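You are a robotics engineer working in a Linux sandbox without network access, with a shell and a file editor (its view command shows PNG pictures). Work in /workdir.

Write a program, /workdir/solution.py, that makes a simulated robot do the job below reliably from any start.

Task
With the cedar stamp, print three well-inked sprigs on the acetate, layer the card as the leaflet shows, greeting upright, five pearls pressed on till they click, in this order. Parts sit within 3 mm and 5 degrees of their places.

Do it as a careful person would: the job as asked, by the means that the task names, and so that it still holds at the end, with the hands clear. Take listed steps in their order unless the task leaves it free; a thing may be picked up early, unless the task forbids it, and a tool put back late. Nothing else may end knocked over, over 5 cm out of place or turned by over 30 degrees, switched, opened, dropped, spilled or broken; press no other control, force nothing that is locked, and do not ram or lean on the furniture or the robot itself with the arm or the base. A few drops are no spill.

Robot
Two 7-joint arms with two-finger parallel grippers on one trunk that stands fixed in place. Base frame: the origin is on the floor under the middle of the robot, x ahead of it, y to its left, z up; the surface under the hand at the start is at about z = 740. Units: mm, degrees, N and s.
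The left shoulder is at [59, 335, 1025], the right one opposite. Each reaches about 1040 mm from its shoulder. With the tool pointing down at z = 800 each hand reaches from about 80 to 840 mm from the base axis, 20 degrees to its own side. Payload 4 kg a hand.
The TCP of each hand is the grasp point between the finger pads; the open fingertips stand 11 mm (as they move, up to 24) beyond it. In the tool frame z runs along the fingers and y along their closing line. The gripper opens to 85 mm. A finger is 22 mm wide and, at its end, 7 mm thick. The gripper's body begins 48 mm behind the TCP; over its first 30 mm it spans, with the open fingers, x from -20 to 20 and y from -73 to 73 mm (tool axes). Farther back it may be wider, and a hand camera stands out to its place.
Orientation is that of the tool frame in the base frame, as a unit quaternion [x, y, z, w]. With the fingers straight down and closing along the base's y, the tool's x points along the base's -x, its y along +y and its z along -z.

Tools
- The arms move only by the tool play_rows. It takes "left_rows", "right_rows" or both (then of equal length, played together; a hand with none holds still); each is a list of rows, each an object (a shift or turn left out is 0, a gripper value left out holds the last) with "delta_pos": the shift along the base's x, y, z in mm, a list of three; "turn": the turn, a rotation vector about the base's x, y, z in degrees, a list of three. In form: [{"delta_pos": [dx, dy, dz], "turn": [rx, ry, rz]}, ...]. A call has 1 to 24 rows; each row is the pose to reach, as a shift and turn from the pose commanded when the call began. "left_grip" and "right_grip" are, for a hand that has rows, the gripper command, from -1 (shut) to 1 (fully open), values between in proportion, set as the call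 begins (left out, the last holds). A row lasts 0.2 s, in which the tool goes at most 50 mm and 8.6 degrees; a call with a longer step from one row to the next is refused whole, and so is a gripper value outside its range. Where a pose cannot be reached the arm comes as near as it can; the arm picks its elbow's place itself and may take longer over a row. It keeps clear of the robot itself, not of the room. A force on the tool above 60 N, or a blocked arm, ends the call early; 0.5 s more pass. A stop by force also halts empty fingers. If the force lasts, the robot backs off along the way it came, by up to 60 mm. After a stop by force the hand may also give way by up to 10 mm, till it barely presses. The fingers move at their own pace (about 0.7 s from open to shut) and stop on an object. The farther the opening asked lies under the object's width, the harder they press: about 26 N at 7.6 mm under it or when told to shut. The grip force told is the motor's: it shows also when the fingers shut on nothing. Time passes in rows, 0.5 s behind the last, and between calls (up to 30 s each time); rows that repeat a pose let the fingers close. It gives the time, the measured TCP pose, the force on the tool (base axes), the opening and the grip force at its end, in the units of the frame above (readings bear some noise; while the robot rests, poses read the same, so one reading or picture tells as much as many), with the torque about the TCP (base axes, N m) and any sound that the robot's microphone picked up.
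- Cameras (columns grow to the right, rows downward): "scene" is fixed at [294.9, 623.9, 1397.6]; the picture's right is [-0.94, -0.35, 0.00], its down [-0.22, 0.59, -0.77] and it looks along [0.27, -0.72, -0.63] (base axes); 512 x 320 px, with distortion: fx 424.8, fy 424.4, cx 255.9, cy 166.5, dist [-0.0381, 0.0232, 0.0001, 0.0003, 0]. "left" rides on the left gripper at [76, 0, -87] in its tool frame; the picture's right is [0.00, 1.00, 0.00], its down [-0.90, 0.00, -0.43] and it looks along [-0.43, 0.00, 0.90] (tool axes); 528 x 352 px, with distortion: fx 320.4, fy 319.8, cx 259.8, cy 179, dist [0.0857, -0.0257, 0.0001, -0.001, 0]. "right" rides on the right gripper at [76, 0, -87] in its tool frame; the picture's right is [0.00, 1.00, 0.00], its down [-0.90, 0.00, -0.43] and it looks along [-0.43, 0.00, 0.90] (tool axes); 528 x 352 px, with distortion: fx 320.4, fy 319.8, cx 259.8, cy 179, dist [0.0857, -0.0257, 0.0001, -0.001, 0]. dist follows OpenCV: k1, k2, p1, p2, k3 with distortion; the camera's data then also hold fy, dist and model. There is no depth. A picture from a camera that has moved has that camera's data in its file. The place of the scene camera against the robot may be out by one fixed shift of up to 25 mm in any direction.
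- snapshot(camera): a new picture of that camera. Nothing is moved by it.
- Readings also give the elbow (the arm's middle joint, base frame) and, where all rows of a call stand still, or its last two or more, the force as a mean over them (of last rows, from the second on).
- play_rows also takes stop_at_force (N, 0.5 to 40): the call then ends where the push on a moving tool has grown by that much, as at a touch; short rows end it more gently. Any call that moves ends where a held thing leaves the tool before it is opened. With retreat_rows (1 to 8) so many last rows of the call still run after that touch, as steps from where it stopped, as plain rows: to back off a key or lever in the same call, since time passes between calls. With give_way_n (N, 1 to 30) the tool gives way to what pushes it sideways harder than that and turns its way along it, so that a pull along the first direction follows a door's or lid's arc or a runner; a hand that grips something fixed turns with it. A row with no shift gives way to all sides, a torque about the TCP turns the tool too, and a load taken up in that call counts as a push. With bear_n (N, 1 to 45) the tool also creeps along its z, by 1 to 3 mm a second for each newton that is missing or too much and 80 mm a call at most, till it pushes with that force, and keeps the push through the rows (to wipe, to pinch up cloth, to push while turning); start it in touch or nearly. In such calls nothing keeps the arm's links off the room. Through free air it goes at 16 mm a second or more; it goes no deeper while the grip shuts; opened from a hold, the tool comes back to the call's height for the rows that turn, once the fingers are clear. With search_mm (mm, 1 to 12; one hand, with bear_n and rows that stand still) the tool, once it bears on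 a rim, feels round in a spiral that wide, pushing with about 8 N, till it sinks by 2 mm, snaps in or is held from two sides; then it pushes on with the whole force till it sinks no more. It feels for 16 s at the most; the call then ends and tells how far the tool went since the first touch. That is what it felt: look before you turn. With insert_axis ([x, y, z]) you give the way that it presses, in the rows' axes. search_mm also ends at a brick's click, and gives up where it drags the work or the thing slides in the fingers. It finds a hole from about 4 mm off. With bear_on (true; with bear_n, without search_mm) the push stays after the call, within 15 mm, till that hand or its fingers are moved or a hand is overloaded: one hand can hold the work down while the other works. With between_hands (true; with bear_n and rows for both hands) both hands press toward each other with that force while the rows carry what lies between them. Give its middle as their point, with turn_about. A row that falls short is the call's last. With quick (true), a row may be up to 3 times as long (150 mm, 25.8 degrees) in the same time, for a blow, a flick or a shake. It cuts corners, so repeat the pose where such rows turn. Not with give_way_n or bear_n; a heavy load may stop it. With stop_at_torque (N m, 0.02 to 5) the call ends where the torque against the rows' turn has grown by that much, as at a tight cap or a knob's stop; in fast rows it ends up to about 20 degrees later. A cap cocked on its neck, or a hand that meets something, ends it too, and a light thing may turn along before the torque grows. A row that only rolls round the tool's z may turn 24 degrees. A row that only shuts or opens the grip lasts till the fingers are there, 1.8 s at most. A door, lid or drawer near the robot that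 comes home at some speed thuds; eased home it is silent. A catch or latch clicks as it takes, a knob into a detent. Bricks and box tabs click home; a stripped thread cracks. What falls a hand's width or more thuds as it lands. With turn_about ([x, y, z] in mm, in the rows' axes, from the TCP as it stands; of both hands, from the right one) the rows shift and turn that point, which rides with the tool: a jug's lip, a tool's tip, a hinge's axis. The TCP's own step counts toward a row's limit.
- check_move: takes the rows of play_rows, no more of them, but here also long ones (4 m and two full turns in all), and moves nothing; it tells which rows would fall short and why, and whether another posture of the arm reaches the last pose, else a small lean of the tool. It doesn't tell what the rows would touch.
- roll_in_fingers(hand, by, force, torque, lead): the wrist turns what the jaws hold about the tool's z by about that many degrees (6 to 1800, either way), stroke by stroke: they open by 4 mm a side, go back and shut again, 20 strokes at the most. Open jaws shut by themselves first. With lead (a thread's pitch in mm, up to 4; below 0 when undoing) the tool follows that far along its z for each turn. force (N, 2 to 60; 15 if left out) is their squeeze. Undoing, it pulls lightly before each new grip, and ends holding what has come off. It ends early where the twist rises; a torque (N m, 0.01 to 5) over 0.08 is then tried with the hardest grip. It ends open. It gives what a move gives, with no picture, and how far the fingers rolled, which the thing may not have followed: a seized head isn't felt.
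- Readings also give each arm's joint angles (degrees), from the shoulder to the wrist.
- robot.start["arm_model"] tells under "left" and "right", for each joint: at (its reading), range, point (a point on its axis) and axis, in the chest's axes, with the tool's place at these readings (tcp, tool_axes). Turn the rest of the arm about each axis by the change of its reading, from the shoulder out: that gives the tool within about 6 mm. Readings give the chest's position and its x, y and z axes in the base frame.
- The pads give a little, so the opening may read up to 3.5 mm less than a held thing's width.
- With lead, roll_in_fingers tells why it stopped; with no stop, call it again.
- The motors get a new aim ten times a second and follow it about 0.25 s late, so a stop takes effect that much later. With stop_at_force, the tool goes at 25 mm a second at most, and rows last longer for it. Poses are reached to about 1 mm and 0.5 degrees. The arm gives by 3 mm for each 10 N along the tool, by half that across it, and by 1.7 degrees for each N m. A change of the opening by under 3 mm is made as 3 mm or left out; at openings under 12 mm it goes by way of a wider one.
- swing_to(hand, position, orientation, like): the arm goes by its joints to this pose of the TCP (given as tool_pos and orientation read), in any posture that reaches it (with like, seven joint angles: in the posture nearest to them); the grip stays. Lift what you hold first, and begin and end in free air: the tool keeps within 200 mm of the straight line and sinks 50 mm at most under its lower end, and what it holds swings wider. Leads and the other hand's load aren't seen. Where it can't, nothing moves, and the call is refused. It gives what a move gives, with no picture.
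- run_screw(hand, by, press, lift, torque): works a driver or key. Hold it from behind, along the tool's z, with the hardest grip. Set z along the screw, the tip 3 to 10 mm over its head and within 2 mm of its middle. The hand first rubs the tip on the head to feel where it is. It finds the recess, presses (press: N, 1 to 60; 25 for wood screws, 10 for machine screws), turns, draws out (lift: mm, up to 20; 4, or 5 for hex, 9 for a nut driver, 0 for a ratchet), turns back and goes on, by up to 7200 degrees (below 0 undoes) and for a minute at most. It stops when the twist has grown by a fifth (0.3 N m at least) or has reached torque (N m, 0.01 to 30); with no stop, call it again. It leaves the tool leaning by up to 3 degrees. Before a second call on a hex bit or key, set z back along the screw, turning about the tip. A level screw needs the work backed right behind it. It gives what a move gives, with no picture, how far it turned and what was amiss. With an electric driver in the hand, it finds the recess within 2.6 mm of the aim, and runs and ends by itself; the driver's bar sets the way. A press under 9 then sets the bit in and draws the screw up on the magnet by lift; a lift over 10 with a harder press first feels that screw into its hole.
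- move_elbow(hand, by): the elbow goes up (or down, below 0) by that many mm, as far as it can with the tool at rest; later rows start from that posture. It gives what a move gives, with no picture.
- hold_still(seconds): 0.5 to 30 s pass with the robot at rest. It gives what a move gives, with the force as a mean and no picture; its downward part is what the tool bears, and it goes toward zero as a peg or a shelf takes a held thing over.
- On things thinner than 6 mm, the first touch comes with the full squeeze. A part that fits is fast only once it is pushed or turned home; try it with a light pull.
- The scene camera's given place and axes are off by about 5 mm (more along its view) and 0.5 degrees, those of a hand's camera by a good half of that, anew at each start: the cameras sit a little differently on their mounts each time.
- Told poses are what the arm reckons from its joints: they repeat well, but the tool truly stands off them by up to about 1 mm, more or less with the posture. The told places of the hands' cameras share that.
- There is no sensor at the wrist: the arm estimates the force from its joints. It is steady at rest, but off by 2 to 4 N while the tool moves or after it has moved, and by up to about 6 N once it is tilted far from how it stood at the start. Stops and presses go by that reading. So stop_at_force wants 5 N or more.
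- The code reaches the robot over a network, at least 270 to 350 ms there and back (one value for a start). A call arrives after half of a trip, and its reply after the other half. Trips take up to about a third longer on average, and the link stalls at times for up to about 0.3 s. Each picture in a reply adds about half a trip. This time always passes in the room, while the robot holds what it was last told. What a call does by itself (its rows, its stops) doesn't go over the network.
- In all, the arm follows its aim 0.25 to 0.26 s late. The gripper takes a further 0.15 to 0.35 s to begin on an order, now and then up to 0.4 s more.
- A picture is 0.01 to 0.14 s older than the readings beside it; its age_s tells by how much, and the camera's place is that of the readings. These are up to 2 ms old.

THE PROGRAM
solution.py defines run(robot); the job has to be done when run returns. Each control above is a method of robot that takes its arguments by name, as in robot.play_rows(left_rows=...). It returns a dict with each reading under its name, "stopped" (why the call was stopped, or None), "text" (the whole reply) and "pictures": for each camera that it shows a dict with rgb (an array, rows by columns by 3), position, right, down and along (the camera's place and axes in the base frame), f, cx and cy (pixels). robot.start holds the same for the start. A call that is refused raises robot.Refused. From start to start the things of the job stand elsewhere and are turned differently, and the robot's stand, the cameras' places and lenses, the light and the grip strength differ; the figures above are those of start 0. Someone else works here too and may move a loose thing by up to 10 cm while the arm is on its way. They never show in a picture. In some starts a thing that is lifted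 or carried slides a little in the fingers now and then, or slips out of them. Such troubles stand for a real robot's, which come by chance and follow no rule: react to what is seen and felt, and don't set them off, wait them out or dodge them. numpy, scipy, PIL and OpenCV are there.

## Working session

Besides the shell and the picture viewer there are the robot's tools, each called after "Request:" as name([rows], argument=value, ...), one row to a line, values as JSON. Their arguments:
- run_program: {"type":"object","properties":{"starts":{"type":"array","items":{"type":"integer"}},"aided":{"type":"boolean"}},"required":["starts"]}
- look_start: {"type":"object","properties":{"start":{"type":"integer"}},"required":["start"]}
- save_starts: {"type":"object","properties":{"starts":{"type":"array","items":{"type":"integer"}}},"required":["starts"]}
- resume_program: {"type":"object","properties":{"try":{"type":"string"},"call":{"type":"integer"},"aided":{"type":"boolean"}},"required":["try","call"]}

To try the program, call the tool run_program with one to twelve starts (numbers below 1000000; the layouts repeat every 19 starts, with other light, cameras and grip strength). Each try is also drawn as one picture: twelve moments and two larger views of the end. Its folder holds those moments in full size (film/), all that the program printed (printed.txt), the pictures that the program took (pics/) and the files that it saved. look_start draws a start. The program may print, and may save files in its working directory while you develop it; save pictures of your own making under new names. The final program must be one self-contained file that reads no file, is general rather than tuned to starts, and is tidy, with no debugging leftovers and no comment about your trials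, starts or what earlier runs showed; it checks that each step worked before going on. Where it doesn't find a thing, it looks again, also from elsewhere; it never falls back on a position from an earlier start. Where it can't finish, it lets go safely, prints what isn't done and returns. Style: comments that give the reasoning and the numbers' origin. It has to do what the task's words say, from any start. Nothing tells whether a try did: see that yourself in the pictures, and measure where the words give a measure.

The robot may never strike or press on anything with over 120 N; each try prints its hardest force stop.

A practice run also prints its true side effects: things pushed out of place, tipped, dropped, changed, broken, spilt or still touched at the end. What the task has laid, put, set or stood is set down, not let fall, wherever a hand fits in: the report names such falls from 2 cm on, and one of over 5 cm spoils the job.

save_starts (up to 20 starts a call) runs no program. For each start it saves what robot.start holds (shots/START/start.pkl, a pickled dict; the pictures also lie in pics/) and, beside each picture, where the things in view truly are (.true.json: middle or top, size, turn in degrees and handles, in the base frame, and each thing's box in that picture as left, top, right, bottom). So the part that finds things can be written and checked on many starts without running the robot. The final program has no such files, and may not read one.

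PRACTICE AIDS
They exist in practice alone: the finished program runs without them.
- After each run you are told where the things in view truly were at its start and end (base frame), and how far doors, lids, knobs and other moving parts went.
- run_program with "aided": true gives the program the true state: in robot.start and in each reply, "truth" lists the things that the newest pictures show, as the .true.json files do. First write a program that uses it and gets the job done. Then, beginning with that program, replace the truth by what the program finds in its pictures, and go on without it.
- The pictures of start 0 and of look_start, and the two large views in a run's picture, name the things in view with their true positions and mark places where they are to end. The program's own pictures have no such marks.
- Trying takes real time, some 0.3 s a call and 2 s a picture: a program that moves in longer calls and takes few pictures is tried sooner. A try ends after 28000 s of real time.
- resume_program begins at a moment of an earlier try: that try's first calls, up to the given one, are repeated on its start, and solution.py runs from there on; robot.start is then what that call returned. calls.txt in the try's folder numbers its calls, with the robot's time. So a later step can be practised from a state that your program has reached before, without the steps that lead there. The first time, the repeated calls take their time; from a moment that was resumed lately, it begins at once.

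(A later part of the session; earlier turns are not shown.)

```bash
cd /workdir; ls; cp -r src src_v036; wc -l src/*.py; cat build.sh; cat src/a.py src/b.py
```

```text
build.sh
dev
pics
runs
shots
solution.py
src
src_v020
src_v029
start0
summ.py
  119 src/a.py
  113 src/b.py
  488 src/c.py
  163 src/d.py
  741 src/e.py
 1624 total
#!/bin/sh
cd /workdir; cat src/[a-g].py > solution.py
[ "$1" = dev ] && cat dev/hook.py >> solution.py
python -c "import ast;ast.parse(open('solution.py').read())" && wc -l solution.py
"""Window card: stamp three sprigs, stack the layers on the pegs, press five pearls on.

Everything is found with the hand cameras. A colour template gives a thing's rough
place, and its known outline, fitted to the picture's edges, gives its pose. The holes
leave under 1 mm of play round the pegs, so a held layer and the card are measured in
one picture, where most errors of camera and arm cancel.

Units are mm, degrees and N. A pose is a 4 x 4 matrix in the base frame. A thing's own
frame has its origin in the middle of its top face, x towards the card's upper edge,
y to the card's left and z up. A hand's frame is the tool's, turned so that z points up
as well: the fingers close along y, and the camera looks towards +x.
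"""
import contextlib
import functools
import itertools
from dataclasses import dataclass, replace

import cv2
import numpy as np
from scipy.ndimage import gaussian_filter1d, median_filter
from scipy.spatial import cKDTree
from scipy.spatial.transform import Rotation

inv = np.linalg.inv
norm = np.linalg.norm


class Trouble(Exception):
    """A step could not be done; the text says why."""


class Dropped(Trouble):
    """What the hand held is gone."""


# ---------------------------------------------------------------- poses

def pose(x=0.0, y=0.0, z=0.0, yaw=0.0, pitch=0.0, roll=0.0):
    matrix = np.eye(4)
    matrix[:3, :3] = Rotation.from_euler("ZYX", [yaw, pitch, roll], degrees=True).as_matrix()
    matrix[:3, 3] = x, y, z
    return matrix


def from_vector(vector):
    """The pose for a shift and a rotation vector."""
    matrix = np.eye(4)
    matrix[:3, :3] = cv2.Rodrigues(np.radians(np.asarray(vector[3:6], float)))[0]
    matrix[:3, 3] = vector[:3]
    return matrix


def to_vector(matrix):
    return np.r_[matrix[:3, 3], Rotation.from_matrix(matrix[:3, :3]).as_rotvec(degrees=True)]


def carry(frame, points):
    """Points given in a frame, in that frame's parent."""
    return np.asarray(points, float) @ frame[:3, :3].T + frame[:3, 3]


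def shifted(frame, x=0.0, y=0.0, z=0.0):
    """A pose moved along the base's axes."""
    return pose(x, y, z) @ frame


def wrap(angle):
    return (angle + 180) % 360 - 180


def yaw_of(frame):
    return np.degrees(np.arctan2(frame[1, 0], frame[0, 0]))


def tilt_of(frame):
    return np.degrees(np.arccos(np.clip(frame[2, 2], -1, 1)))


def levelled(frame, z=None):
    return pose(frame[0, 3], frame[1, 3], frame[2, 3] if z is None else z, yaw_of(frame))


def gap(first, second):
    """How far two poses are apart: (mm, degrees)."""
    vector = to_vector(inv(first) @ second)
    return norm(vector[:3]), norm(vector[3:])


def grid(half_x, half_y, step, z=0.0):
    """Points of a plane, as rows along x and columns along y, centred on the origin."""
    xs, ys = (np.arange(-int(half / step), int(half / step) + 1) * step for half in (half_x, half_y))
    x, y = np.meshgrid(xs, ys, indexing="ij")
    return np.dstack([x, y, np.full(x.shape, z)])


def in_box(points, x, y, half_x, half_y):
    return (abs(points[..., 0] - x) <= half_x) & (abs(points[..., 1] - y) <= half_y)


def least_squares(misfit, prior, start, noise, rounds=4):
    """Gauss-Newton. Misfits well beyond the noise lose their weight; priors never do.

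    The errors along an outline are far from independent, so however many samples there
    are, they count as 30.
    """
    def both(x):
        return np.r_[misfit(x) / noise, prior(x)]

    x = np.array(start, float)
    count = len(misfit(x))
    for _ in range(rounds):
        errors = both(x)
        slopes = np.array([both(x + 0.02 * axis) - errors for axis in np.eye(len(x))]).T / 0.02
        weights = np.ones(len(errors))
        weights[:count] = min(1, 30 / max(count, 1)) / (1 + (errors[:count] / 2) ** 2) ** 2
        weighted = slopes.T * weights
        x -= np.linalg.solve(weighted @ slopes, weighted @ errors)
    return x


# ---------------------------------------------------------------- pictures

def tip_length(opening):
    """How far the fingertips stand beyond the TCP; they swing back as they open."""
    return np.interp(opening, [0, 20, 30, 42.5, 60, 85.3], [23.9, 24, 23.5, 22.2, 18.7, 10.8])


class Camera:
    """A hand camera: how it really sits on its hand, and how it sees the board's wood."""

    def __init__(self, data, hand):
        self.on_hand = inv(hand) @ self.told_pose(data)
        self.offset = np.zeros(3)  # from its told places to the arm's readings, in the base frame
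        self.error = np.zeros(6)   # from its told pose to the true one
        self.wood = None
        self.notes = None  # the card's printed notes as this camera sees them

    @staticmethod
    def told_pose(data):
        frame = pose(*data["position"])
        axes = np.array([data["right"], data["down"], data["along"]]).T
        frame[:3, :3] = Rotation.from_matrix(axes).as_matrix()
        return frame

    def learn_offset(self, pictures):
        """Told places lie up to 2 mm off the arm's readings, and moves go by those. With the
        hand turned several ways, that offset can be told from the camera's place on the hand."""
        terms = np.vstack([np.hstack([picture.hand[:3, :3], -np.eye(3, 2)]) for picture in pictures])
        told = np.concatenate([picture.told[:3, 3] - picture.tcp for picture in pictures])
        self.on_hand[:3, 3], self.offset[:2] = np.split(np.linalg.lstsq(terms, told, rcond=None)[0], [3])

    def learn_wood(self, pictures):
        """The commonest warm colour is the board. Colours taken against it hold in any light."""
        logs = np.concatenate([picture.logs[picture.clear > 0] for picture in pictures])
        warm = logs[(logs[:, 0] > logs[:, 1]) & (logs[:, 1] > logs[:, 2] + 0.05) & (logs[:, 1] > 4)]
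        if len(warm) < 1000:
            raise Trouble("the board is not in view")
        hues = -np.diff(warm, axis=1)
        counts, *bins = np.histogram2d(*hues.T, bins=40, range=[[0, 0.8], [0, 0.8]])
        peak = np.unravel_index(cv2.GaussianBlur(counts, (0, 0), 1.5).argmax(), counts.shape)
        near = norm(hues - [edges[k] + 0.01 for edges, k in zip(bins, peak)], axis=1) < 0.06
        self.wood = np.median(warm[near], axis=0)


class Picture:
    """One picture, looked up by points in space. The hand's own fingers count as unseen."""

    def __init__(self, data, camera, tcp, opening):
        self.camera = camera
        self.told, self.tcp = camera.told_pose(data), tcp
        self.focal = np.array([data["f"], data.get("fy", data["f"])])
        self.centre = np.array([data["cx"], data["cy"]])
        self.lens = data.get("dist", np.zeros(5))
        self.rgb = cv2.GaussianBlur(data["rgb"].astype(np.float32), (0, 0), 0.6)
        self.logs = np.log(self.rgb + 4)
        self.clear = np.zeros(self.rgb.shape[:2], np.uint8)
        self.clear[2:-2, 2:-2] = 1
        self.hide_fingers(opening)

    @property
    def hand(self):
        """The hand's pose. The camera's told pose is steadier than the arm's own reading."""
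        return shifted(self.told, *self.camera.offset) @ inv(self.camera.on_hand)

    @property
    def eye(self):
        return self.hand @ self.camera.on_hand @ from_vector(self.camera.error)

    def project(self, points, eye=None):
        eye = self.eye if eye is None else eye
        x, y, depth = np.moveaxis((np.asarray(points, float) - eye[:3, 3]) @ eye[:3, :3], -1, 0)
        x, y = x / np.maximum(depth, 1), y / np.maximum(depth, 1)
        k1, k2, p1, p2, k3 = self.lens
        r = np.minimum(x * x + y * y, 2)  # the lens polynomial folds back outside the picture
        bulge = 1 + r * (k1 + r * (k2 + r * k3))
        return np.stack([x * bulge + 2 * p1 * x * y + p2 * (r + 2 * x * x),
                         y * bulge + 2 * p2 * x * y + p1 * (r + 2 * y * y)], -1) * self.focal + self.centre

    def hide(self, corners):
        """Counts all that lies behind a convex body as unseen."""
        cv2.fillConvexPoly(self.clear, cv2.convexHull(np.round(self.project(corners)).astype(np.int32)), 0)

    def hide_fingers(self, opening):
        inner, tip = opening / 2 - 0.5, tip_length(opening)
        # Cross-sections (half width, y from, y to, depth) of finger and link, with 1 mm to spare.
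        finger = [(10, inner, inner + 9, tip + 1), (12, inner, inner + 9, tip - 3),
                  (9, inner, inner + 16, tip - 5), (12, inner, inner + 15, tip - 39)]
        link = [(13, inner + 3, inner + 24, tip - 41), (19, 8 + inner / 4, 52 + inner / 2, -52)]
        for side, sections in itertools.product((-1, 1), (finger, link)):
            self.hide(carry(self.hand, [(x, side * y, -depth) for half, *ys, depth in sections
                                        for x in (-half, half) for y in ys]))

    def at_height(self, frame, z):
        """A pose slid along its line of sight to another height."""
        ray = frame[:3, 3] - self.eye[:3, 3]
        return shifted(frame, *(ray * (z - frame[2, 3]) / ray[2]))

    def at(self, image, pixels):
        """An image of this picture's size, read at any array of pixel positions."""
        rows = np.clip(pixels, -50, 5000).astype(np.float32).reshape(pixels.shape[0], -1, 2)
        values = cv2.remap(image, rows, None, cv2.INTER_LINEAR)
        return values.reshape(pixels.shape[:-1] + image.shape[2:])

    def colours(self, points):
        """(lightness, red over green, green over blue) as logarithms against the wood, and
        whether each point is in view."""
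        return self.colours_at(self.project(points))

    def colours_at(self, pixels):
        logs = self.at(self.logs, pixels) - self.camera.wood
        return np.concatenate([logs.mean(-1, keepdims=True), -np.diff(logs)], -1), self.at(self.clear, pixels) > 0
```

```bash
cd /workdir; cat src/c.py
```

```text
# ---------------------------------------------------------------- the things

# Sizes were measured in calibrated pictures, heights by touch.
BOARD_THICK, RAIL_HIGH, CARD_THICK = 6, 9, 5
PEGS = [(x, y) for x in (-56, 56) for y in (56, -56)]
PEG_RADIUS, HOLE_RADIUS = 3.0, 3.75
SHOULDER, PIN_TOP = 23, 31  # above the card: there a peg narrows to a pin, and the pin ends
PEARL_RADIUS, PEARL_HIGH = 8, 16
# The sprig's pairs of twigs: root on the stem, reach to the side, rise towards the tip.
SPRIG_TWIGS = [(-10.4, 10.8, 7.2), (-5.8, 11.7, 9.2), (-0.9, 9.6, 9.8), (3.7, 6.5, 8.7), (7.4, 3.0, 7.2)]

# Colours as ranges of (lightness, red over green, green over blue) against the wood.
GOLD = (-2, 2), (-0.2, 0.4), (0.3, 3)
RED = (-2, 1), (0.28, 3), (-1, 0.3)
GREEN = (-1.4, 0.2), (-1.5, -0.3), (-0.06, 0.6)
WHITE = (-0.15, 2), (-0.22, 0.0), (-0.5, -0.07)
PAPER = (-0.5, 0.4), (-0.16, -0.035), (-0.01, 0.18)
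DARK = (-4, -0.6), (-0.7, 0.1), (-0.6, 0.6)
UP = np.array([0.0, 0.0, 1.0])


def likeness(colours, ranges):
    """1 inside the ranges, 0 outside, with a soft border."""
    low, high = np.array(ranges).T
    return np.clip(0.5 + np.minimum(colours - low, high - colours) / [0.2, 0.05, 0.06], 0, 1).prod(-1)


# An outline is an array of samples, each (point, direction out of the material, tangent).

def box_outline(half_x, half_y, outward=1):
    samples = []
    for normal, far, half in (((1, 0, 0), half_x, half_y), ((0, 1, 0), half_y, half_x),
                              ((-1, 0, 0), half_x, half_y), ((0, -1, 0), half_y, half_x)):
        normal, tangent = np.array(normal), np.cross(UP, normal)
        for along in np.linspace(2 - half, half - 2, int(min(half, 20 + half / 4))):
            samples.append((far * normal + along * tangent, outward * normal, tangent))
    return np.array(samples, float)


def arc_outline(centre, radius, first, second, span, count, outward=1):
    """A circle's arc in the plane of two unit vectors, up to span degrees each side of the first."""
    angles = np.radians(np.linspace(-span, span, count))[:, None]
    radial = np.cos(angles) * first + np.sin(angles) * second
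    tangent = np.cos(angles) * second - np.sin(angles) * first
    return np.stack([centre + radius * radial, outward * radial, tangent], 1)


def post_outline(foot, radius, height, eye):
    """Both flanks and the foot of an upright cylinder, as an eye sees them."""
    toward = (eye - foot) * [1, 1, 0] + 1e-6
    toward /= norm(toward)
    side = np.cross(UP, toward)
    left, right = ([(foot + sign * radius * side + z * UP, sign * side, UP)
                    for z in np.linspace(1, height - 1, 8)] for sign in (1, -1))
    arc = arc_outline(foot, radius, toward if eye[2] > foot[2] else -toward, side, 80, 14)
    arc[:, 1] -= UP
    return np.concatenate([right[::-1], arc, left])


@dataclass(frozen=True)
class Slab:
    """A flat thing with a rectangular top."""
    name: str
    half_x: float
    half_y: float
    thick: float
    colour: tuple
    period: int           # the turn after which it looks the same
    holes: tuple = ()
    window: float = 0     # half the width of a frame's opening
    squash: float = 0     # how much narrower it gets in the fingers
    marks: tuple = ()     # patches (x, y, half x, half y, colour channel, least step from the plain face)

    @property
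    def rim_colour(self):
        return self.colour

    @property
    def width(self):
        """What the fingers span: the narrow way across, or one rim of a frame."""
        return self.half_x - self.window if self.window else 2 * min(self.half_x, self.half_y)

    def face(self, points, margin=0.0):
        inside = in_box(points, 0, 0, self.half_x + margin, self.half_y + margin)
        return inside & ~in_box(points, 0, 0, self.window - margin, self.window - margin) if self.window else inside

    def outline(self, eye):
        pieces = [box_outline(self.half_x, self.half_y)]
        if self.window:
            pieces.append(box_outline(self.window, self.window, -1))
        pieces += [arc_outline((x, y, 0), HOLE_RADIUS, *np.eye(3)[:2], 171, 20, -1) for x, y in self.holes]
        return np.concatenate(pieces)


class Card(Slab):
    """The card back. Its paper hardly differs from the wood, so its pegs are its outline."""

    rim_colour = GOLD

    def outline(self, eye):
        # Blur lifts a dark peg's foot: by parallax the paper lies 0.3 mm under it.
        return np.concatenate([post_outline(np.array([x, y, 0.3]), PEG_RADIUS, SHOULDER - 2, eye)
                               for x, y in PEGS])


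class Pearl(Slab):
    """A cylinder under a half sphere. Its flanks mirror the board and look a little thin."""

    def face(self, points, margin=0.0):
        return norm(points[..., :2], axis=-1) <= PEARL_RADIUS + margin

    def outline(self, eye):
        middle = -PEARL_RADIUS * UP
        ray = (middle - eye) / norm(middle - eye)
        crown = UP - ray[2] * ray + 1e-6
        crown /= norm(crown)
        return np.concatenate([post_outline(-PEARL_HIGH * UP, PEARL_RADIUS - 0.2, PEARL_HIGH - PEARL_RADIUS, eye),
                               arc_outline(middle, PEARL_RADIUS, crown, np.cross(ray, crown), 85, 18)])


def holes_at(x):
    return (x, 56), (x, -56)


CARD = Card("card back", 67.5, 67.5, CARD_THICK, PAPER, 90)
GREEN_BAND = Slab("green band", 15, 67.5, 5, GREEN, 360, holes_at(3.5))
RED_BAND = Slab("red band", 21, 67.5, 5, RED, 360, holes_at(-9.5))
WINDOW = Slab("acetate window", 67.5, 67.5, 9, WHITE, 90, tuple(PEGS), 47.25)
GOLD_FRAME = Slab("gold frame", 67.5, 67.5, 4, GOLD, 90, tuple(PEGS), 47.25)
HOLLY = Slab("holly band", 11.5, 67.5, 4, WHITE, 180, holes_at(0), squash=0.7,
             marks=((0, 25, 3, 8, 1, -0.15), (0, -25, 3, 8, 1, -0.15)))  # two green leaves
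GREETING = Slab("greeting band", 11.5, 67.5, 4, WHITE, 360, holes_at(0),
                marks=((-1, 47, 2, 1, 0, -0.2), (-2, 0, 4, 37, 1, 0.04)))  # dark tree on the left, red words
STAMP = Slab("stamp", 20, 18, 23.7, (), 360)
PAD = Slab("ink pad", 34, 48, 5, DARK, 180)  # the tin, which is its outline; the felt stands on that
PEARL = Pearl("pearl", PEARL_RADIUS, PEARL_RADIUS, PEARL_HIGH, RED, 1)
# A toppled pearl, dome towards -x, in a level frame on top of the middle of its flank.
ON_ITS_SIDE = pose(-3, 0, -PEARL_RADIUS, pitch=-90) @ pose(z=PEARL_RADIUS)


@dataclass(eq=False)
class Thing:
    shape: Slab
    frame: np.ndarray     # where it was last seen
    known: bool = False
    fallen: bool = False  # it may lean, or lie on top of something
    home: np.ndarray = None  # where it was first taken from

    @property
    def toppled(self):
        return tilt_of(self.frame) > 60

    @property
    def footing(self):
        """Its pose, but for a toppled pearl the level frame on its flank."""
        return self.frame @ inv(ON_ITS_SIDE) if self.toppled else self.frame


# ---------------------------------------------------------------- fitting

def crest(before, at, after):
    """Where a parabola through three samples peaks, from the middle one."""
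    return np.clip((after - before) / (2 * (2 * at - before - after) + 1e-9), -0.5, 0.5)


def find_edges(picture, frame, shape, reach):
    """Where the picture has edges within reach mm of a shape's outline.

    Returns the outline's points, their edge pixels, the edges' normals, and how many
    samples were in view. Of several edges, the one with the thing's own colour just
    inside it wins, which tells a top face's rim from its side's foot and its shadow.
    """
    outline = shape.outline(carry(inv(frame), picture.eye[:3, 3]))
    points, outward, tangent = carry(frame, outline[:, 0]), *np.moveaxis(outline[:, 1:] @ frame[:3, :3].T, 1, 0)
    pixels, inner = picture.project(points), picture.project(points - 2 * outward)
    normals = (picture.project(points + 0.1 * tangent) - pixels)[:, ::-1] * [1, -1]
    normals *= (np.sign((normals * (pixels - inner)).sum(1)) / (norm(normals, axis=1) + 1e-9))[:, None]
    width = max(2.0, reach * picture.focal[0] / norm(frame[:3, 3] - picture.eye[:3, 3]))
    steps = np.arange(-int(2 * width) - 6, int(2 * width) + 7) / 2
    tracks = pixels[:, None] + steps[:, None] * normals[:, None]
    clear = picture.at(picture.clear, tracks) > 0
    seen = clear[:, abs(steps) <= 2].all(1)
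    if seen.sum() < 10:
        return outline[:0, 0], pixels[:0], normals[:0], 0
    tracks, clear, normals = tracks[seen], clear[seen], normals[seen]
    behind = np.roll(picture.colours_at(tracks)[0], 5, axis=1)
    if reach > 2 and shape.rim_colour:
        alike = likeness(behind, shape.rim_colour)
    else:  # close to the truth, the thing's colour can be read on the spot
        own = median_filter(picture.colours_at(inner[seen])[0], (11, 1), mode="nearest")
        alike = np.exp(-0.5 * (((behind - own[:, None]) / [0.35, 0.15, 0.15]) ** 2).sum(2))
    rgb = picture.at(picture.rgb, tracks)
    slope = norm(gaussian_filter1d(rgb, 1.2, 1, order=1), axis=2) / (rgb.mean((1, 2))[:, None] + 30)
    peak = (slope >= np.roll(slope, 1, 1)) & (slope > np.roll(slope, -1, 1)) & (slope > 0.012)  # over the grain
    score = peak * clear * (abs(steps) <= width) * np.sqrt(slope) * np.exp(-0.5 * (steps / width) ** 2) * (0.03 + alike)
    rows, best = np.arange(len(score)), score.argmax(1).clip(1, len(steps) - 2)
    between = crest(*(slope[rows, best + k] for k in (-1, 0, 1))) / 2
    found = score[rows, best] > 0
    hits = tracks[rows, best] + between[:, None] * normals
    return outline[seen, 0][found], hits[found], normals[found], int(seen.sum())


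def edge_misfit(picture, frame, edges, eye=None):
    points, hits, normals, _ = edges
    return ((picture.project(carry(frame, points), eye) - hits) * normals).sum(1)


@dataclass
class Fit:
    frame: np.ndarray
    match: float  # share of the features in view that lie where the pose says
    seen: float   # share of the features that is in view


def fit_outline(pictures, shape, guess, spread, reaches=(5, 3, 1.5, 1), pivot=np.eye(4)):
    """The pose near a guess at which a shape's outline lies on the pictures' edges.

    spread is how far the guess may be out, along and about the axes of a pivot on the thing.
    Blur makes a bright thing look a little too wide, and so too near; that width is a seventh
    unknown (pixels).
    """
    before, after = guess @ pivot, inv(pivot)

    def frame(x):
        return before @ from_vector(x) @ after

    def misfit(x):
        return np.concatenate([edge_misfit(p, frame(x), found) for p, found in zip(pictures, edges)]) + x[6]

    x = np.zeros(7)
    for reach in reaches:
        edges = [find_edges(picture, frame(x), shape, reach) for picture in pictures]
        seen = sum(found[3] for found in edges)
        if not seen:
            return Fit(guess, 0.0, 0.0)
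        x = least_squares(misfit, lambda x: x / [*spread, 0.3], x, 0.5 * reach)
    match = (abs(misfit(x)) < 0.9 * reaches[-1]).sum() / seen
    return Fit(frame(x), match, seen / len(pictures) / len(shape.outline(UP)))


def calibrate(pictures, fits, height):
    """Finds a camera's mounting error from fits of the pegs seen from several sides.

    Returns the card's fit, with the match of the worst view. The card's height is given,
    as the views cannot tell it from the camera's.
    """
    camera, card = pictures[0].camera, levelled(fits[0].frame, height)
    edges = [find_edges(picture, fit.frame, CARD, 1) for picture, fit in zip(pictures, fits)]
    spread = [4, 4, 4, 0.6, 0.6, 0.6, 9, 9, 9]  # twice the mounts' told scatter; the card is free

    def misfits(x):
        frame = card @ pose(x[6], x[7], 0, x[8])
        return [edge_misfit(p, frame, found, p.hand @ camera.on_hand @ from_vector(x[:6])) for p, found in zip(pictures, edges)]

    camera.learn_offset(pictures)
    x = np.r_[camera.error, 0, 0, 0]
    for noise in (20, 3, 0.5):
        x = least_squares(lambda x: np.concatenate(misfits(x)), lambda x: x / spread, x, noise)
    camera.error = x[:6]
    match = min((abs(errors) < 1.5).sum() / max(found[3], 1) for errors, found in zip(misfits(x), edges))
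    return Fit(card @ pose(x[6], x[7], 0, x[8]), match, 1.0)


# ---------------------------------------------------------------- searching

def sprig(points, width):
    """The sprig, tip towards +x, drawn with lines of that width: 1 on a line, 0 off it."""
    t = np.linspace(0, 1, 60)[:, None]
    lines = [np.hstack([31.5 * t - 16.2, 0 * t])]
    lines += [np.hstack([root + rise * t ** 1.5, reach * t]) for root, reach, rise in SPRIG_TWIGS]
    folded = np.stack([points[..., 0], abs(points[..., 1])], -1)
    return np.exp(-0.5 * (cKDTree(np.vstack(lines)).query(folded)[0] / width) ** 2).astype(np.float32)


def detail(image, seen, fine, coarse):
    """What is left of an image between two blurs (pixels): lines without light and shade."""
    seen = seen.astype(np.float32)
    fine, coarse = (cv2.GaussianBlur(image * seen, (0, 0), s) / (cv2.GaussianBlur(seen, (0, 0), s) + 1e-3)
                    for s in (fine, coarse))
    return (fine - coarse) * seen


class Pattern:
    """A drawing on a thing's top. Small patches of it are found in a picture one by one,
    so that it may be partly hidden."""

    STEP = 0.35  # about a pixel of a close picture

    def __init__(self, points, image, patch):
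        self.points, self.image, self.half = points, image, int(patch / 2 / self.STEP)
        inner = np.zeros(image.shape, np.uint8)
        inner[self.half:-self.half, self.half:-self.half] = 1
        corners = cv2.goodFeaturesToTrack(image, 150, 0.03, self.half * 0.7, mask=inner, blockSize=self.half)
        self.spots = [] if corners is None else corners[:, 0, ::-1].astype(int)

    @classmethod
    def learn(cls, pictures, frames, half_x, half_y, patch):
        points = grid(half_x, half_y, cls.STEP)
        views = [cls.lines(picture, carry(frame, points)) for picture, frame in zip(pictures, frames)]
        return cls(points, np.mean([lines for lines, _ in views], 0), patch)

    @staticmethod
    def lines(picture, points):
        colours, seen = picture.colours(points)
        return detail(colours[..., 0], seen, 0.7, 6), seen

    def find_patches(self, picture, frame, reach):
        """The drawing's points, the pixels where they were found, and how many were in view."""
        slack = int(reach / self.STEP) + 1
        half_x, half_y = self.points[-1, -1, :2] + (slack + 0.5) * self.STEP
        view, seen = self.lines(picture, carry(frame, grid(half_x, half_y, self.STEP)))
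        points, moves, count = [], [], 0
        for i, j in self.spots:
            top, left, size = i - self.half, j - self.half, 2 * self.half + 1
            area = np.s_[top:top + size + 2 * slack, left:left + size + 2 * slack]
            if seen[area].mean() < 0.9:
                continue
            count += 1
            scores = cv2.matchTemplate(view[area], self.image[top:top + size, left:left + size], cv2.TM_CCOEFF_NORMED)
            a, b = np.unravel_index(scores.argmax(), scores.shape)
            if scores[a, b] > 0.55 and 0 < a < 2 * slack and 0 < b < 2 * slack:
                points.append(self.points[i, j])
                moves.append((a - slack + crest(*scores[a - 1:a + 2, b]), b - slack + crest(*scores[a, b - 1:b + 2]), 0))
        points, moves = np.reshape(points, (-1, 3)), np.reshape(moves, (-1, 3))
        return points, picture.project(carry(frame, points + moves * self.STEP)), count

    def fit(self, pictures, guess, spread, reaches=(3, 1.2)):
        def misfit(x):
            return np.concatenate([(picture.project(carry(guess @ from_vector(x), points)) - hits).ravel()
                                   for picture, (points, hits, _) in zip(pictures, found)])

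        x = np.zeros(6)
        for reach in reaches:
            found = [self.find_patches(picture, guess @ from_vector(x), reach) for picture in pictures]
            if sum(len(points) for points, _, _ in found) < 5:
                return Fit(guess, 0.0, 0.0)
            for noise in (reach, 0.3):
                x = least_squares(misfit, lambda x: x / spread, x, noise)
        good = (norm(misfit(x).reshape(-1, 2), axis=1) < 1).sum()
        return Fit(guess @ from_vector(x), good / sum(count for _, _, count in found), good / len(pictures) / len(self.spots))


@functools.cache
def drawn_sprig():
    points = grid(18, 15, Pattern.STEP)
    return Pattern(points, detail(-sprig(points, 0.6), np.ones(points.shape[:2]), 0.7, 6), 11)


@functools.cache
def templates(shape):
    """(grid step, [(yaw, template)]) for a shape at every turn that looks different."""
    if shape is STAMP:
        points = grid(14, 14, 1)  # within the top at any turn
        drawings = [(yaw, -sprig(carry(pose(yaw=-yaw), points), 0.9)) for yaw in range(0, 360, 6)]
        return 1, [(yaw, detail(drawn, np.ones_like(drawn), 0.3, 2.5)) for yaw, drawn in drawings]
    step = 1 if shape is PEARL else 2
    radius = np.hypot(shape.half_x, shape.half_y) + 10
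    turned = []
    for yaw in range(0, min(shape.period, 180), 3):
        points = carry(pose(yaw=-yaw), grid(radius, radius, step))
        face, ring = shape.face(points), shape.face(points, 9) & ~shape.face(points, 4)
        turned.append((yaw, (face / face.sum() - ring / ring.sum()).astype(np.float32)))
    return step, turned


def candidates(picture, shape, height, count):
    """Rough poses at a height, best first, anywhere in a picture.

    A place scores where the shape's face has its colour and the ring round it has not.
    The stamp is as pale as the board, so it is told by the sprig drawn on its top.
    """
    step, turned = templates(shape)
    margin = len(turned[0][1]) // 2
    span = 1.2 * (picture.eye[2, 3] - height) + margin * step  # as far as the lens sees from up there
    points = grid(span, span, step) + (*picture.hand[:2, 3], height)
    colours, seen = picture.colours(points)
    if not seen.any():
        return []
    box = tuple(slice(max(ks.min() - margin, 0), ks.max() + margin + 1) for ks in np.nonzero(seen))
    points, colours, seen = points[box], colours[box], seen[box]
    if min(seen.shape) <= 2 * margin:
        return []
    if shape is STAMP:  # hard edges are clipped, and noise keeps blank places from matching by chance
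        evidence = detail(colours[..., 0], seen, 0.6, 2.5).clip(-0.1, 0.1)
        evidence = evidence + np.random.default_rng(0).normal(0, 0.01, seen.shape)
        method = cv2.TM_CCOEFF_NORMED
    else:
        evidence, method = np.where(seen, likeness(colours, shape.colour), 0.2), cv2.TM_CCORR
    scores = np.array([cv2.matchTemplate(evidence.astype(np.float32), t, method) for _, t in turned])
    best, yaws, found = scores.max(0), scores.argmax(0), []
    while len(found) < count and best.max() > 0.3:
        i, j = np.unravel_index(best.argmax(), best.shape)
        found.append(pose(*points[i + margin, j + margin], turned[yaws[i, j]][0]))
        cv2.circle(best, (int(j), int(i)), int(max(min(shape.half_x, 25) + 6, shape.half_y / 2) / step), 0, -1)
    return found


def marks_shown(picture, shape, frame):
    """Whether a band bears its own decoration, the right way round."""
    def patch(x, y, half_x, half_y):
        colours, seen = picture.colours(carry(frame @ pose(x, y), grid(half_x, half_y, 0.5)))
        return colours[seen] if seen.mean() > 0.5 else np.full((1, 3), np.nan)

    for x, y, half_x, half_y, channel, least in shape.marks:
        plain = np.median(np.vstack([patch(side, y, 0.5, half_y + 4) for side in (-9, 9)]), 0)
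        if not (patch(x, y, half_x, half_y).mean(0) - plain)[channel] / least >= 1:
            return False
    return True


def shows_print(picture, frame):
    """Whether there is a sprig on the film. Wet ink may shine, so its lightness tells nothing,
    but it is at least 0.04 cooler in hue than the wood beside it."""
    points = grid(19, 16, 0.5)
    colours, seen = picture.colours(carry(frame, points))
    warmth = colours[..., 1] + colours[..., 2]
    on, off = seen & (sprig(points, 1) > 0.5), seen & (sprig(points, 2) < 0.3)
    return on.any() and off.any() and warmth[on].mean() - np.median(warmth[off]) < -0.02


def colour_share(picture, shape, points):
    colours, shown = picture.colours(points)
    return likeness(colours[shown], shape.colour).sum() / max(shown.sum(), 1)


def refine(pictures, shape, guess, seen=0.6, fallen=False):
    """The fit of a resting thing near a guess, or None if the pictures do not bear it out."""
    picture, least = pictures[-1], 0.72
    if shape is STAMP:
        spread = [4, 4, 5, 8, 8, 6] if fallen else [4, 4, 0.5, 0.2, 0.2, 6]
        fit = drawn_sprig().fit(pictures, guess, spread, (2.2, 1.2))
        return fit if fit.seen > 0.45 else None
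    if shape is PEARL and tilt_of(guess) > 60:
        # It may as well be wedged at any angle, so little more is asked than a red lump of its size.
        fit, least = fit_outline(pictures, shape, guess, [5, 5, 3, 0.1, 0.1, 20], (4, 2.5, 1.5, 1), inv(ON_ITS_SIDE)), 0.3
        if colour_share(picture, shape, carry(fit.frame @ inv(ON_ITS_SIDE), grid(4, 5, 1, -PEARL_RADIUS))) < 0.6:
            return None
    elif shape is PEARL:  # too small to show its height; a fold of red cloth can match three quarters of it
        fit = fit_outline(pictures, shape, guess, [5, 5, 0.3, 0.1, 0.1, 0.1], (4, 2.5, 1.5, 1))
        least = least if fallen else 0.85
    elif shape is PAD:  # black on black: its edges do not show its height
        fit, least = fit_outline(pictures, shape, guess, [8, 8, 0.5, 0.3, 0.3, 5], (5, 3, 2)), 0.6
        fit.match *= colour_share(picture, shape, carry(fit.frame, grid(shape.half_x - 3, shape.half_y - 3, 3)))
    else:
        fit = fit_outline(pictures, shape, guess, [8, 8, 10, 8, 8, 5] if fallen else [8, 8, 6, 3, 3, 5])
    return fit if fit.match > least and fit.seen > seen and marks_shown(picture, shape, fit.frame) else None


def guesses(picture, shape, rough, floor, fallen):
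    """Yields the poses in which a thing may lie at a place in a picture, the likeliest first."""
    if shape is PEARL:  # the place is that of its middle
        upright = shifted(picture.at_height(rough, floor + PEARL_RADIUS), z=PEARL_RADIUS)
        yield upright
        for yaw in range(0, 360, 30) if fallen else ():
            yield upright @ pose(yaw=yaw) @ pose(2) @ ON_ITS_SIDE
        return
    if shape is CARD:  # its pegs are so thin that a guess must be good to 3 mm
        for x, y in itertools.product((0, -4, 4), repeat=2):
            yield shifted(picture.at_height(rough, floor + shape.thick), x, y)
        return
    turns = (0, 180) if shape.period == 360 and shape.holes else (0,)
    leans = [(0, 0), (0, 14), (0, -14), (14, 0), (-14, 0)] if fallen else [(0, 0)]
    for (pitch, roll), lift, turn in itertools.product(leans, (0, 12, 24) if fallen else (0,), turns):
        top = floor + lift + shape.thick + (RAIL_HIGH / 2 if shape.holes else 0)
        yield picture.at_height(rough, top) @ pose(0, 0, 0, turn, pitch, roll)


def recognise(picture, thing, floor, seen=0.6):
    """Yields the fits of a thing in a picture, best first.

    floor(point) is the height of what lies under a point. Of the turns that look alike,
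    a fit has the one nearest to the last pose's.
    """
    shape = thing.shape
    height = floor(thing.frame[:3, 3]) + (PEARL_RADIUS if shape is PEARL else shape.thick + 3)
    for rough in candidates(picture, shape, height, 12 if shape is PEARL else 6):
        fits = []
        for guess in guesses(picture, shape, rough, floor(rough[:3, 3]), thing.fallen):
            fits += filter(None, [refine([picture], shape, guess, seen, thing.fallen)])
            if fits and fits[-1].match > 0.95 and shape is not PEARL:
                break
        if fits:
            fit = max(fits, key=lambda fit: fit.match)
            if tilt_of(fit.frame) < 60:
                turns = round(wrap(yaw_of(thing.footing) - yaw_of(fit.frame)) / shape.period)
                fit.frame = fit.frame @ pose(yaw=turns * shape.period)
            yield fit
```

```bash
cd /workdir; cat src/d.py
```

```text
# ---------------------------------------------------------------- arms

FLIP = pose(pitch=180)  # from a hand's frame to the tool's, and back
TOUCH = 6               # N; the force reading is off by up to 4 N while the arm moves
REACH = 722             # shoulder to wrist; upper arm and forearm make 735 mm
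TWISTS = 15, 325        # the last joint's range of 350 degrees, less what the elbow's posture takes
LEANS = -30, 55         # about the closing line; further, the camera or the wrist nears the table


class Arm:
    def __init__(self, robot, name):
        self.robot, self.name, self.side = robot, name, 1 if name == "left" else -1
        model = robot.start["arm_model"][name]
        self.shoulder = np.add(robot.start["chest position"], model["point"][1])
        self.hand_length = norm(np.subtract(model["tcp"], model["point"][5]))
        self.held = None   # the thing in the fingers
        self.hold = None   # its pose in the hand's frame
        self.heard = ""
        self.read(robot.start)
        self.camera = Camera(robot.start["pictures"][name], self.pose)

    def read(self, reply):
        tool = pose(*reply[self.name + "_tool_pos"])
        tool[:3, :3] = Rotation.from_quat(reply[self.name + "_orientation"]).as_matrix()
        self.pose = tool @ FLIP
        self.opening = reply[self.name + "_grip_width"]
        self.squeeze = reply[self.name + "_finger_force"]
        self.heard += str(reply.get("heard") or "")

    def look(self):
        data = self.robot.snapshot(camera=self.name)["pictures"][self.name]
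        return Picture(data, self.camera, self.pose[:3, 3], self.opening)

    def posture(self, frames):
        """For hand poses: how far the wrist is from the shoulder, its bearing from there,
        and how far the last joint is wound up."""
        wrist = frames[..., :3, 3] + self.hand_length * frames[..., :3, 2] - self.shoulder
        bearing = np.degrees(np.arctan2(wrist[..., 1], wrist[..., 0]))
        yaw = np.degrees(np.arctan2(frames[..., 1, 0], frames[..., 0, 0]))
        return norm(wrist, axis=-1), bearing, (self.side * (yaw - bearing) + 10) % 360 - 10

    def strain(self, frames):
        """A cost for hand poses: 0 well within the arm's range, infinite outside it."""
        reach, _, twist = self.posture(frames)
        slack = np.minimum(twist - TWISTS[0], TWISTS[1] - twist)
        cost = np.maximum(reach - 690, 0) / 20 + np.maximum(25 - slack, 0) / 25
        lean = np.degrees(np.arcsin(-frames[..., 2, 0]))
        return np.where((reach <= REACH) & (slack >= 0) & (LEANS[0] <= lean) & (lean <= LEANS[1]), cost, np.inf)

    def coordinates(self, frame):
        """Place, lean about the base's x and y, and yaw. On a straight line between two sets of
        these the wrist goes straight as well, and the last joint never passes its stop."""
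        _, bearing, twist = self.posture(frame)
        axis = np.cross(UP, frame[:3, 2])
        lean = np.r_[frame[:3, 3], axis / (norm(axis) + 1e-12) * tilt_of(frame)]
        wound = bearing + self.side * twist
        return np.r_[lean[:5], wound + wrap(yaw_of(inv(from_vector(lean)) @ frame) - wound)]

    def play(self, frames, opening=None, guard=None):
        """Goes through poses, one a row. Returns whether it got to the last without a touch."""
        rows = [{"delta_pos": (frame[:3, 3] - self.pose[:3, 3]).tolist(),
                 "turn": to_vector(frame @ inv(self.pose))[3:].tolist()} for frame in frames]
        order = {self.name + "_rows": rows}
        if opening is not None:
            order[self.name + "_grip"] = float(np.clip(opening / 42.5 - 1, -1, 1))
        if guard:
            order["stop_at_force"] = guard
        return self.run(order)

    def run(self, order):
        reply = self.robot.play_rows(**order)
        self.read(reply)
        if self.held and self.squeeze < 3:  # sliding or falling? The fingers need a second to tell.
            self.read(self.robot.hold_still(seconds=1))
        if self.held and (self.opening < 4 or self.squeeze < 3):
            thing = self.held
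            thing.known, thing.fallen = False, True
            self.let_go()
            raise Dropped(f"the {thing.shape.name} slipped out of the fingers")
        return not reply["stopped"]

    def move(self, target, pace=35, opening=None, guard=None):
        """Goes straight to a pose, pace mm a row. Returns False if it met something or fell short."""
        while True:
            start = self.coordinates(self.pose)
            way = self.coordinates(target) - start
            count = int(np.ceil(max(norm(way[:3]) / pace, norm(way[3:]) / 7.5, 1)))
            rows = min(count, 22)  # keeps a call's turn under 180 degrees
            stations = start + np.outer(np.arange(1, rows + 1) / count, way)
            frames = [from_vector([*station[:5], 0]) @ pose(yaw=station[5]) for station in stations]
            if not self.play(frames, opening, guard) or gap(self.pose, frames[-1])[0] > 12:
                return False
            if rows == count:
                return True

    def travel(self, target, height, opening=None):
        """Up to a height of the TCP, across, and down."""
        over_here = shifted(self.pose, z=max(height - self.pose[2, 3], 0))
        over_there = shifted(target, z=max(height - target[2, 3], 0))
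        stations = [over_here] * bool(height - self.pose[2, 3] > 2) + [over_there] + [target] * bool(height - target[2, 3] > 2)
        for station in stations:
            if not self.move(station, opening=opening if station is not over_here else None):
                raise Trouble(f"the {self.name} arm cannot get to {np.round(station[:3, 3])}")

    def rise(self, by, pace=15):
        """Goes up, as far as it can. Under load the arm has given way, and falls short by that at first."""
        target = shifted(self.pose, z=by)
        self.move(target, pace)
        if target[2, 3] - self.pose[2, 3] > 3:
            self.move(target, pace)

    def lower(self, target, pace=1.0, guard=TOUCH):
        """A slow, guarded move. The stop comes 0.25 s late, so 1 mm a row adds about 4 N."""
        return self.move(target, pace, guard=guard)

    def settle(self, target, points=((0, 0, 0),), tolerance=0.45):
        """Corrects until points of the hand's frame are over their places at a target pose.
        Returns False if it met something.

        The joints stick and then jump by up to 1 mm, so a small error is ordered only in part.
        """
        for _ in range(6):
            error = carry(target, points) - carry(self.pose, points)
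            if norm(error[:, :2], axis=1).max() < tolerance and abs(error[:, 2]).max() < 1.2:
                break
            step = to_vector(inv(self.pose) @ target)
            if not self.lower(self.pose @ from_vector(step * (0.6 if abs(error).max() < 1.5 else 1)), 3):
                return False
        return True

    def grip(self, opening):
        self.play([self.pose], opening)

    def take(self, width, share):
        """Grips with a share of the full strength. The squeeze sets in 1 mm under a thing's
        width, and is full 9 mm further."""
        self.grip(width - 1 - 9 * share if share < 1 else 0)
        return -2 < self.opening - width < 4 and self.squeeze > 3

    def let_go(self, clearance=9):
        thing, self.held = self.held, None
        thing.frame = self.pose @ self.hold
        self.grip(max(self.opening, thing.shape.width) + clearance)

    def bear(self, force, seconds):
        self.run({self.name + "_rows": [{}] * int(seconds / 0.2), "bear_n": force})

    def rest_pose(self):
        return pose(450, self.side * 410, 1000, self.side * 90)

    def unfold(self):
        """Takes the elbow-up posture for which the ranges above hold."""
        target = shifted(self.rest_pose(), 30, -self.side * 80, 20) @ FLIP
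        self.read(self.robot.swing_to(hand=self.name, position=target[:3, 3].tolist(), like=[0, 20, 0, 85, 0, 75, 90],
                                      orientation=Rotation.from_matrix(target[:3, :3]).as_quat().tolist()))

    def park(self):
        if self.side * self.pose[1, 3] < 300 or self.pose[2, 3] < 950:
            if self.pose[2, 3] < 840:
                self.move(shifted(self.pose, z=845 - self.pose[2, 3]))
            self.move(self.rest_pose(), 45)
```

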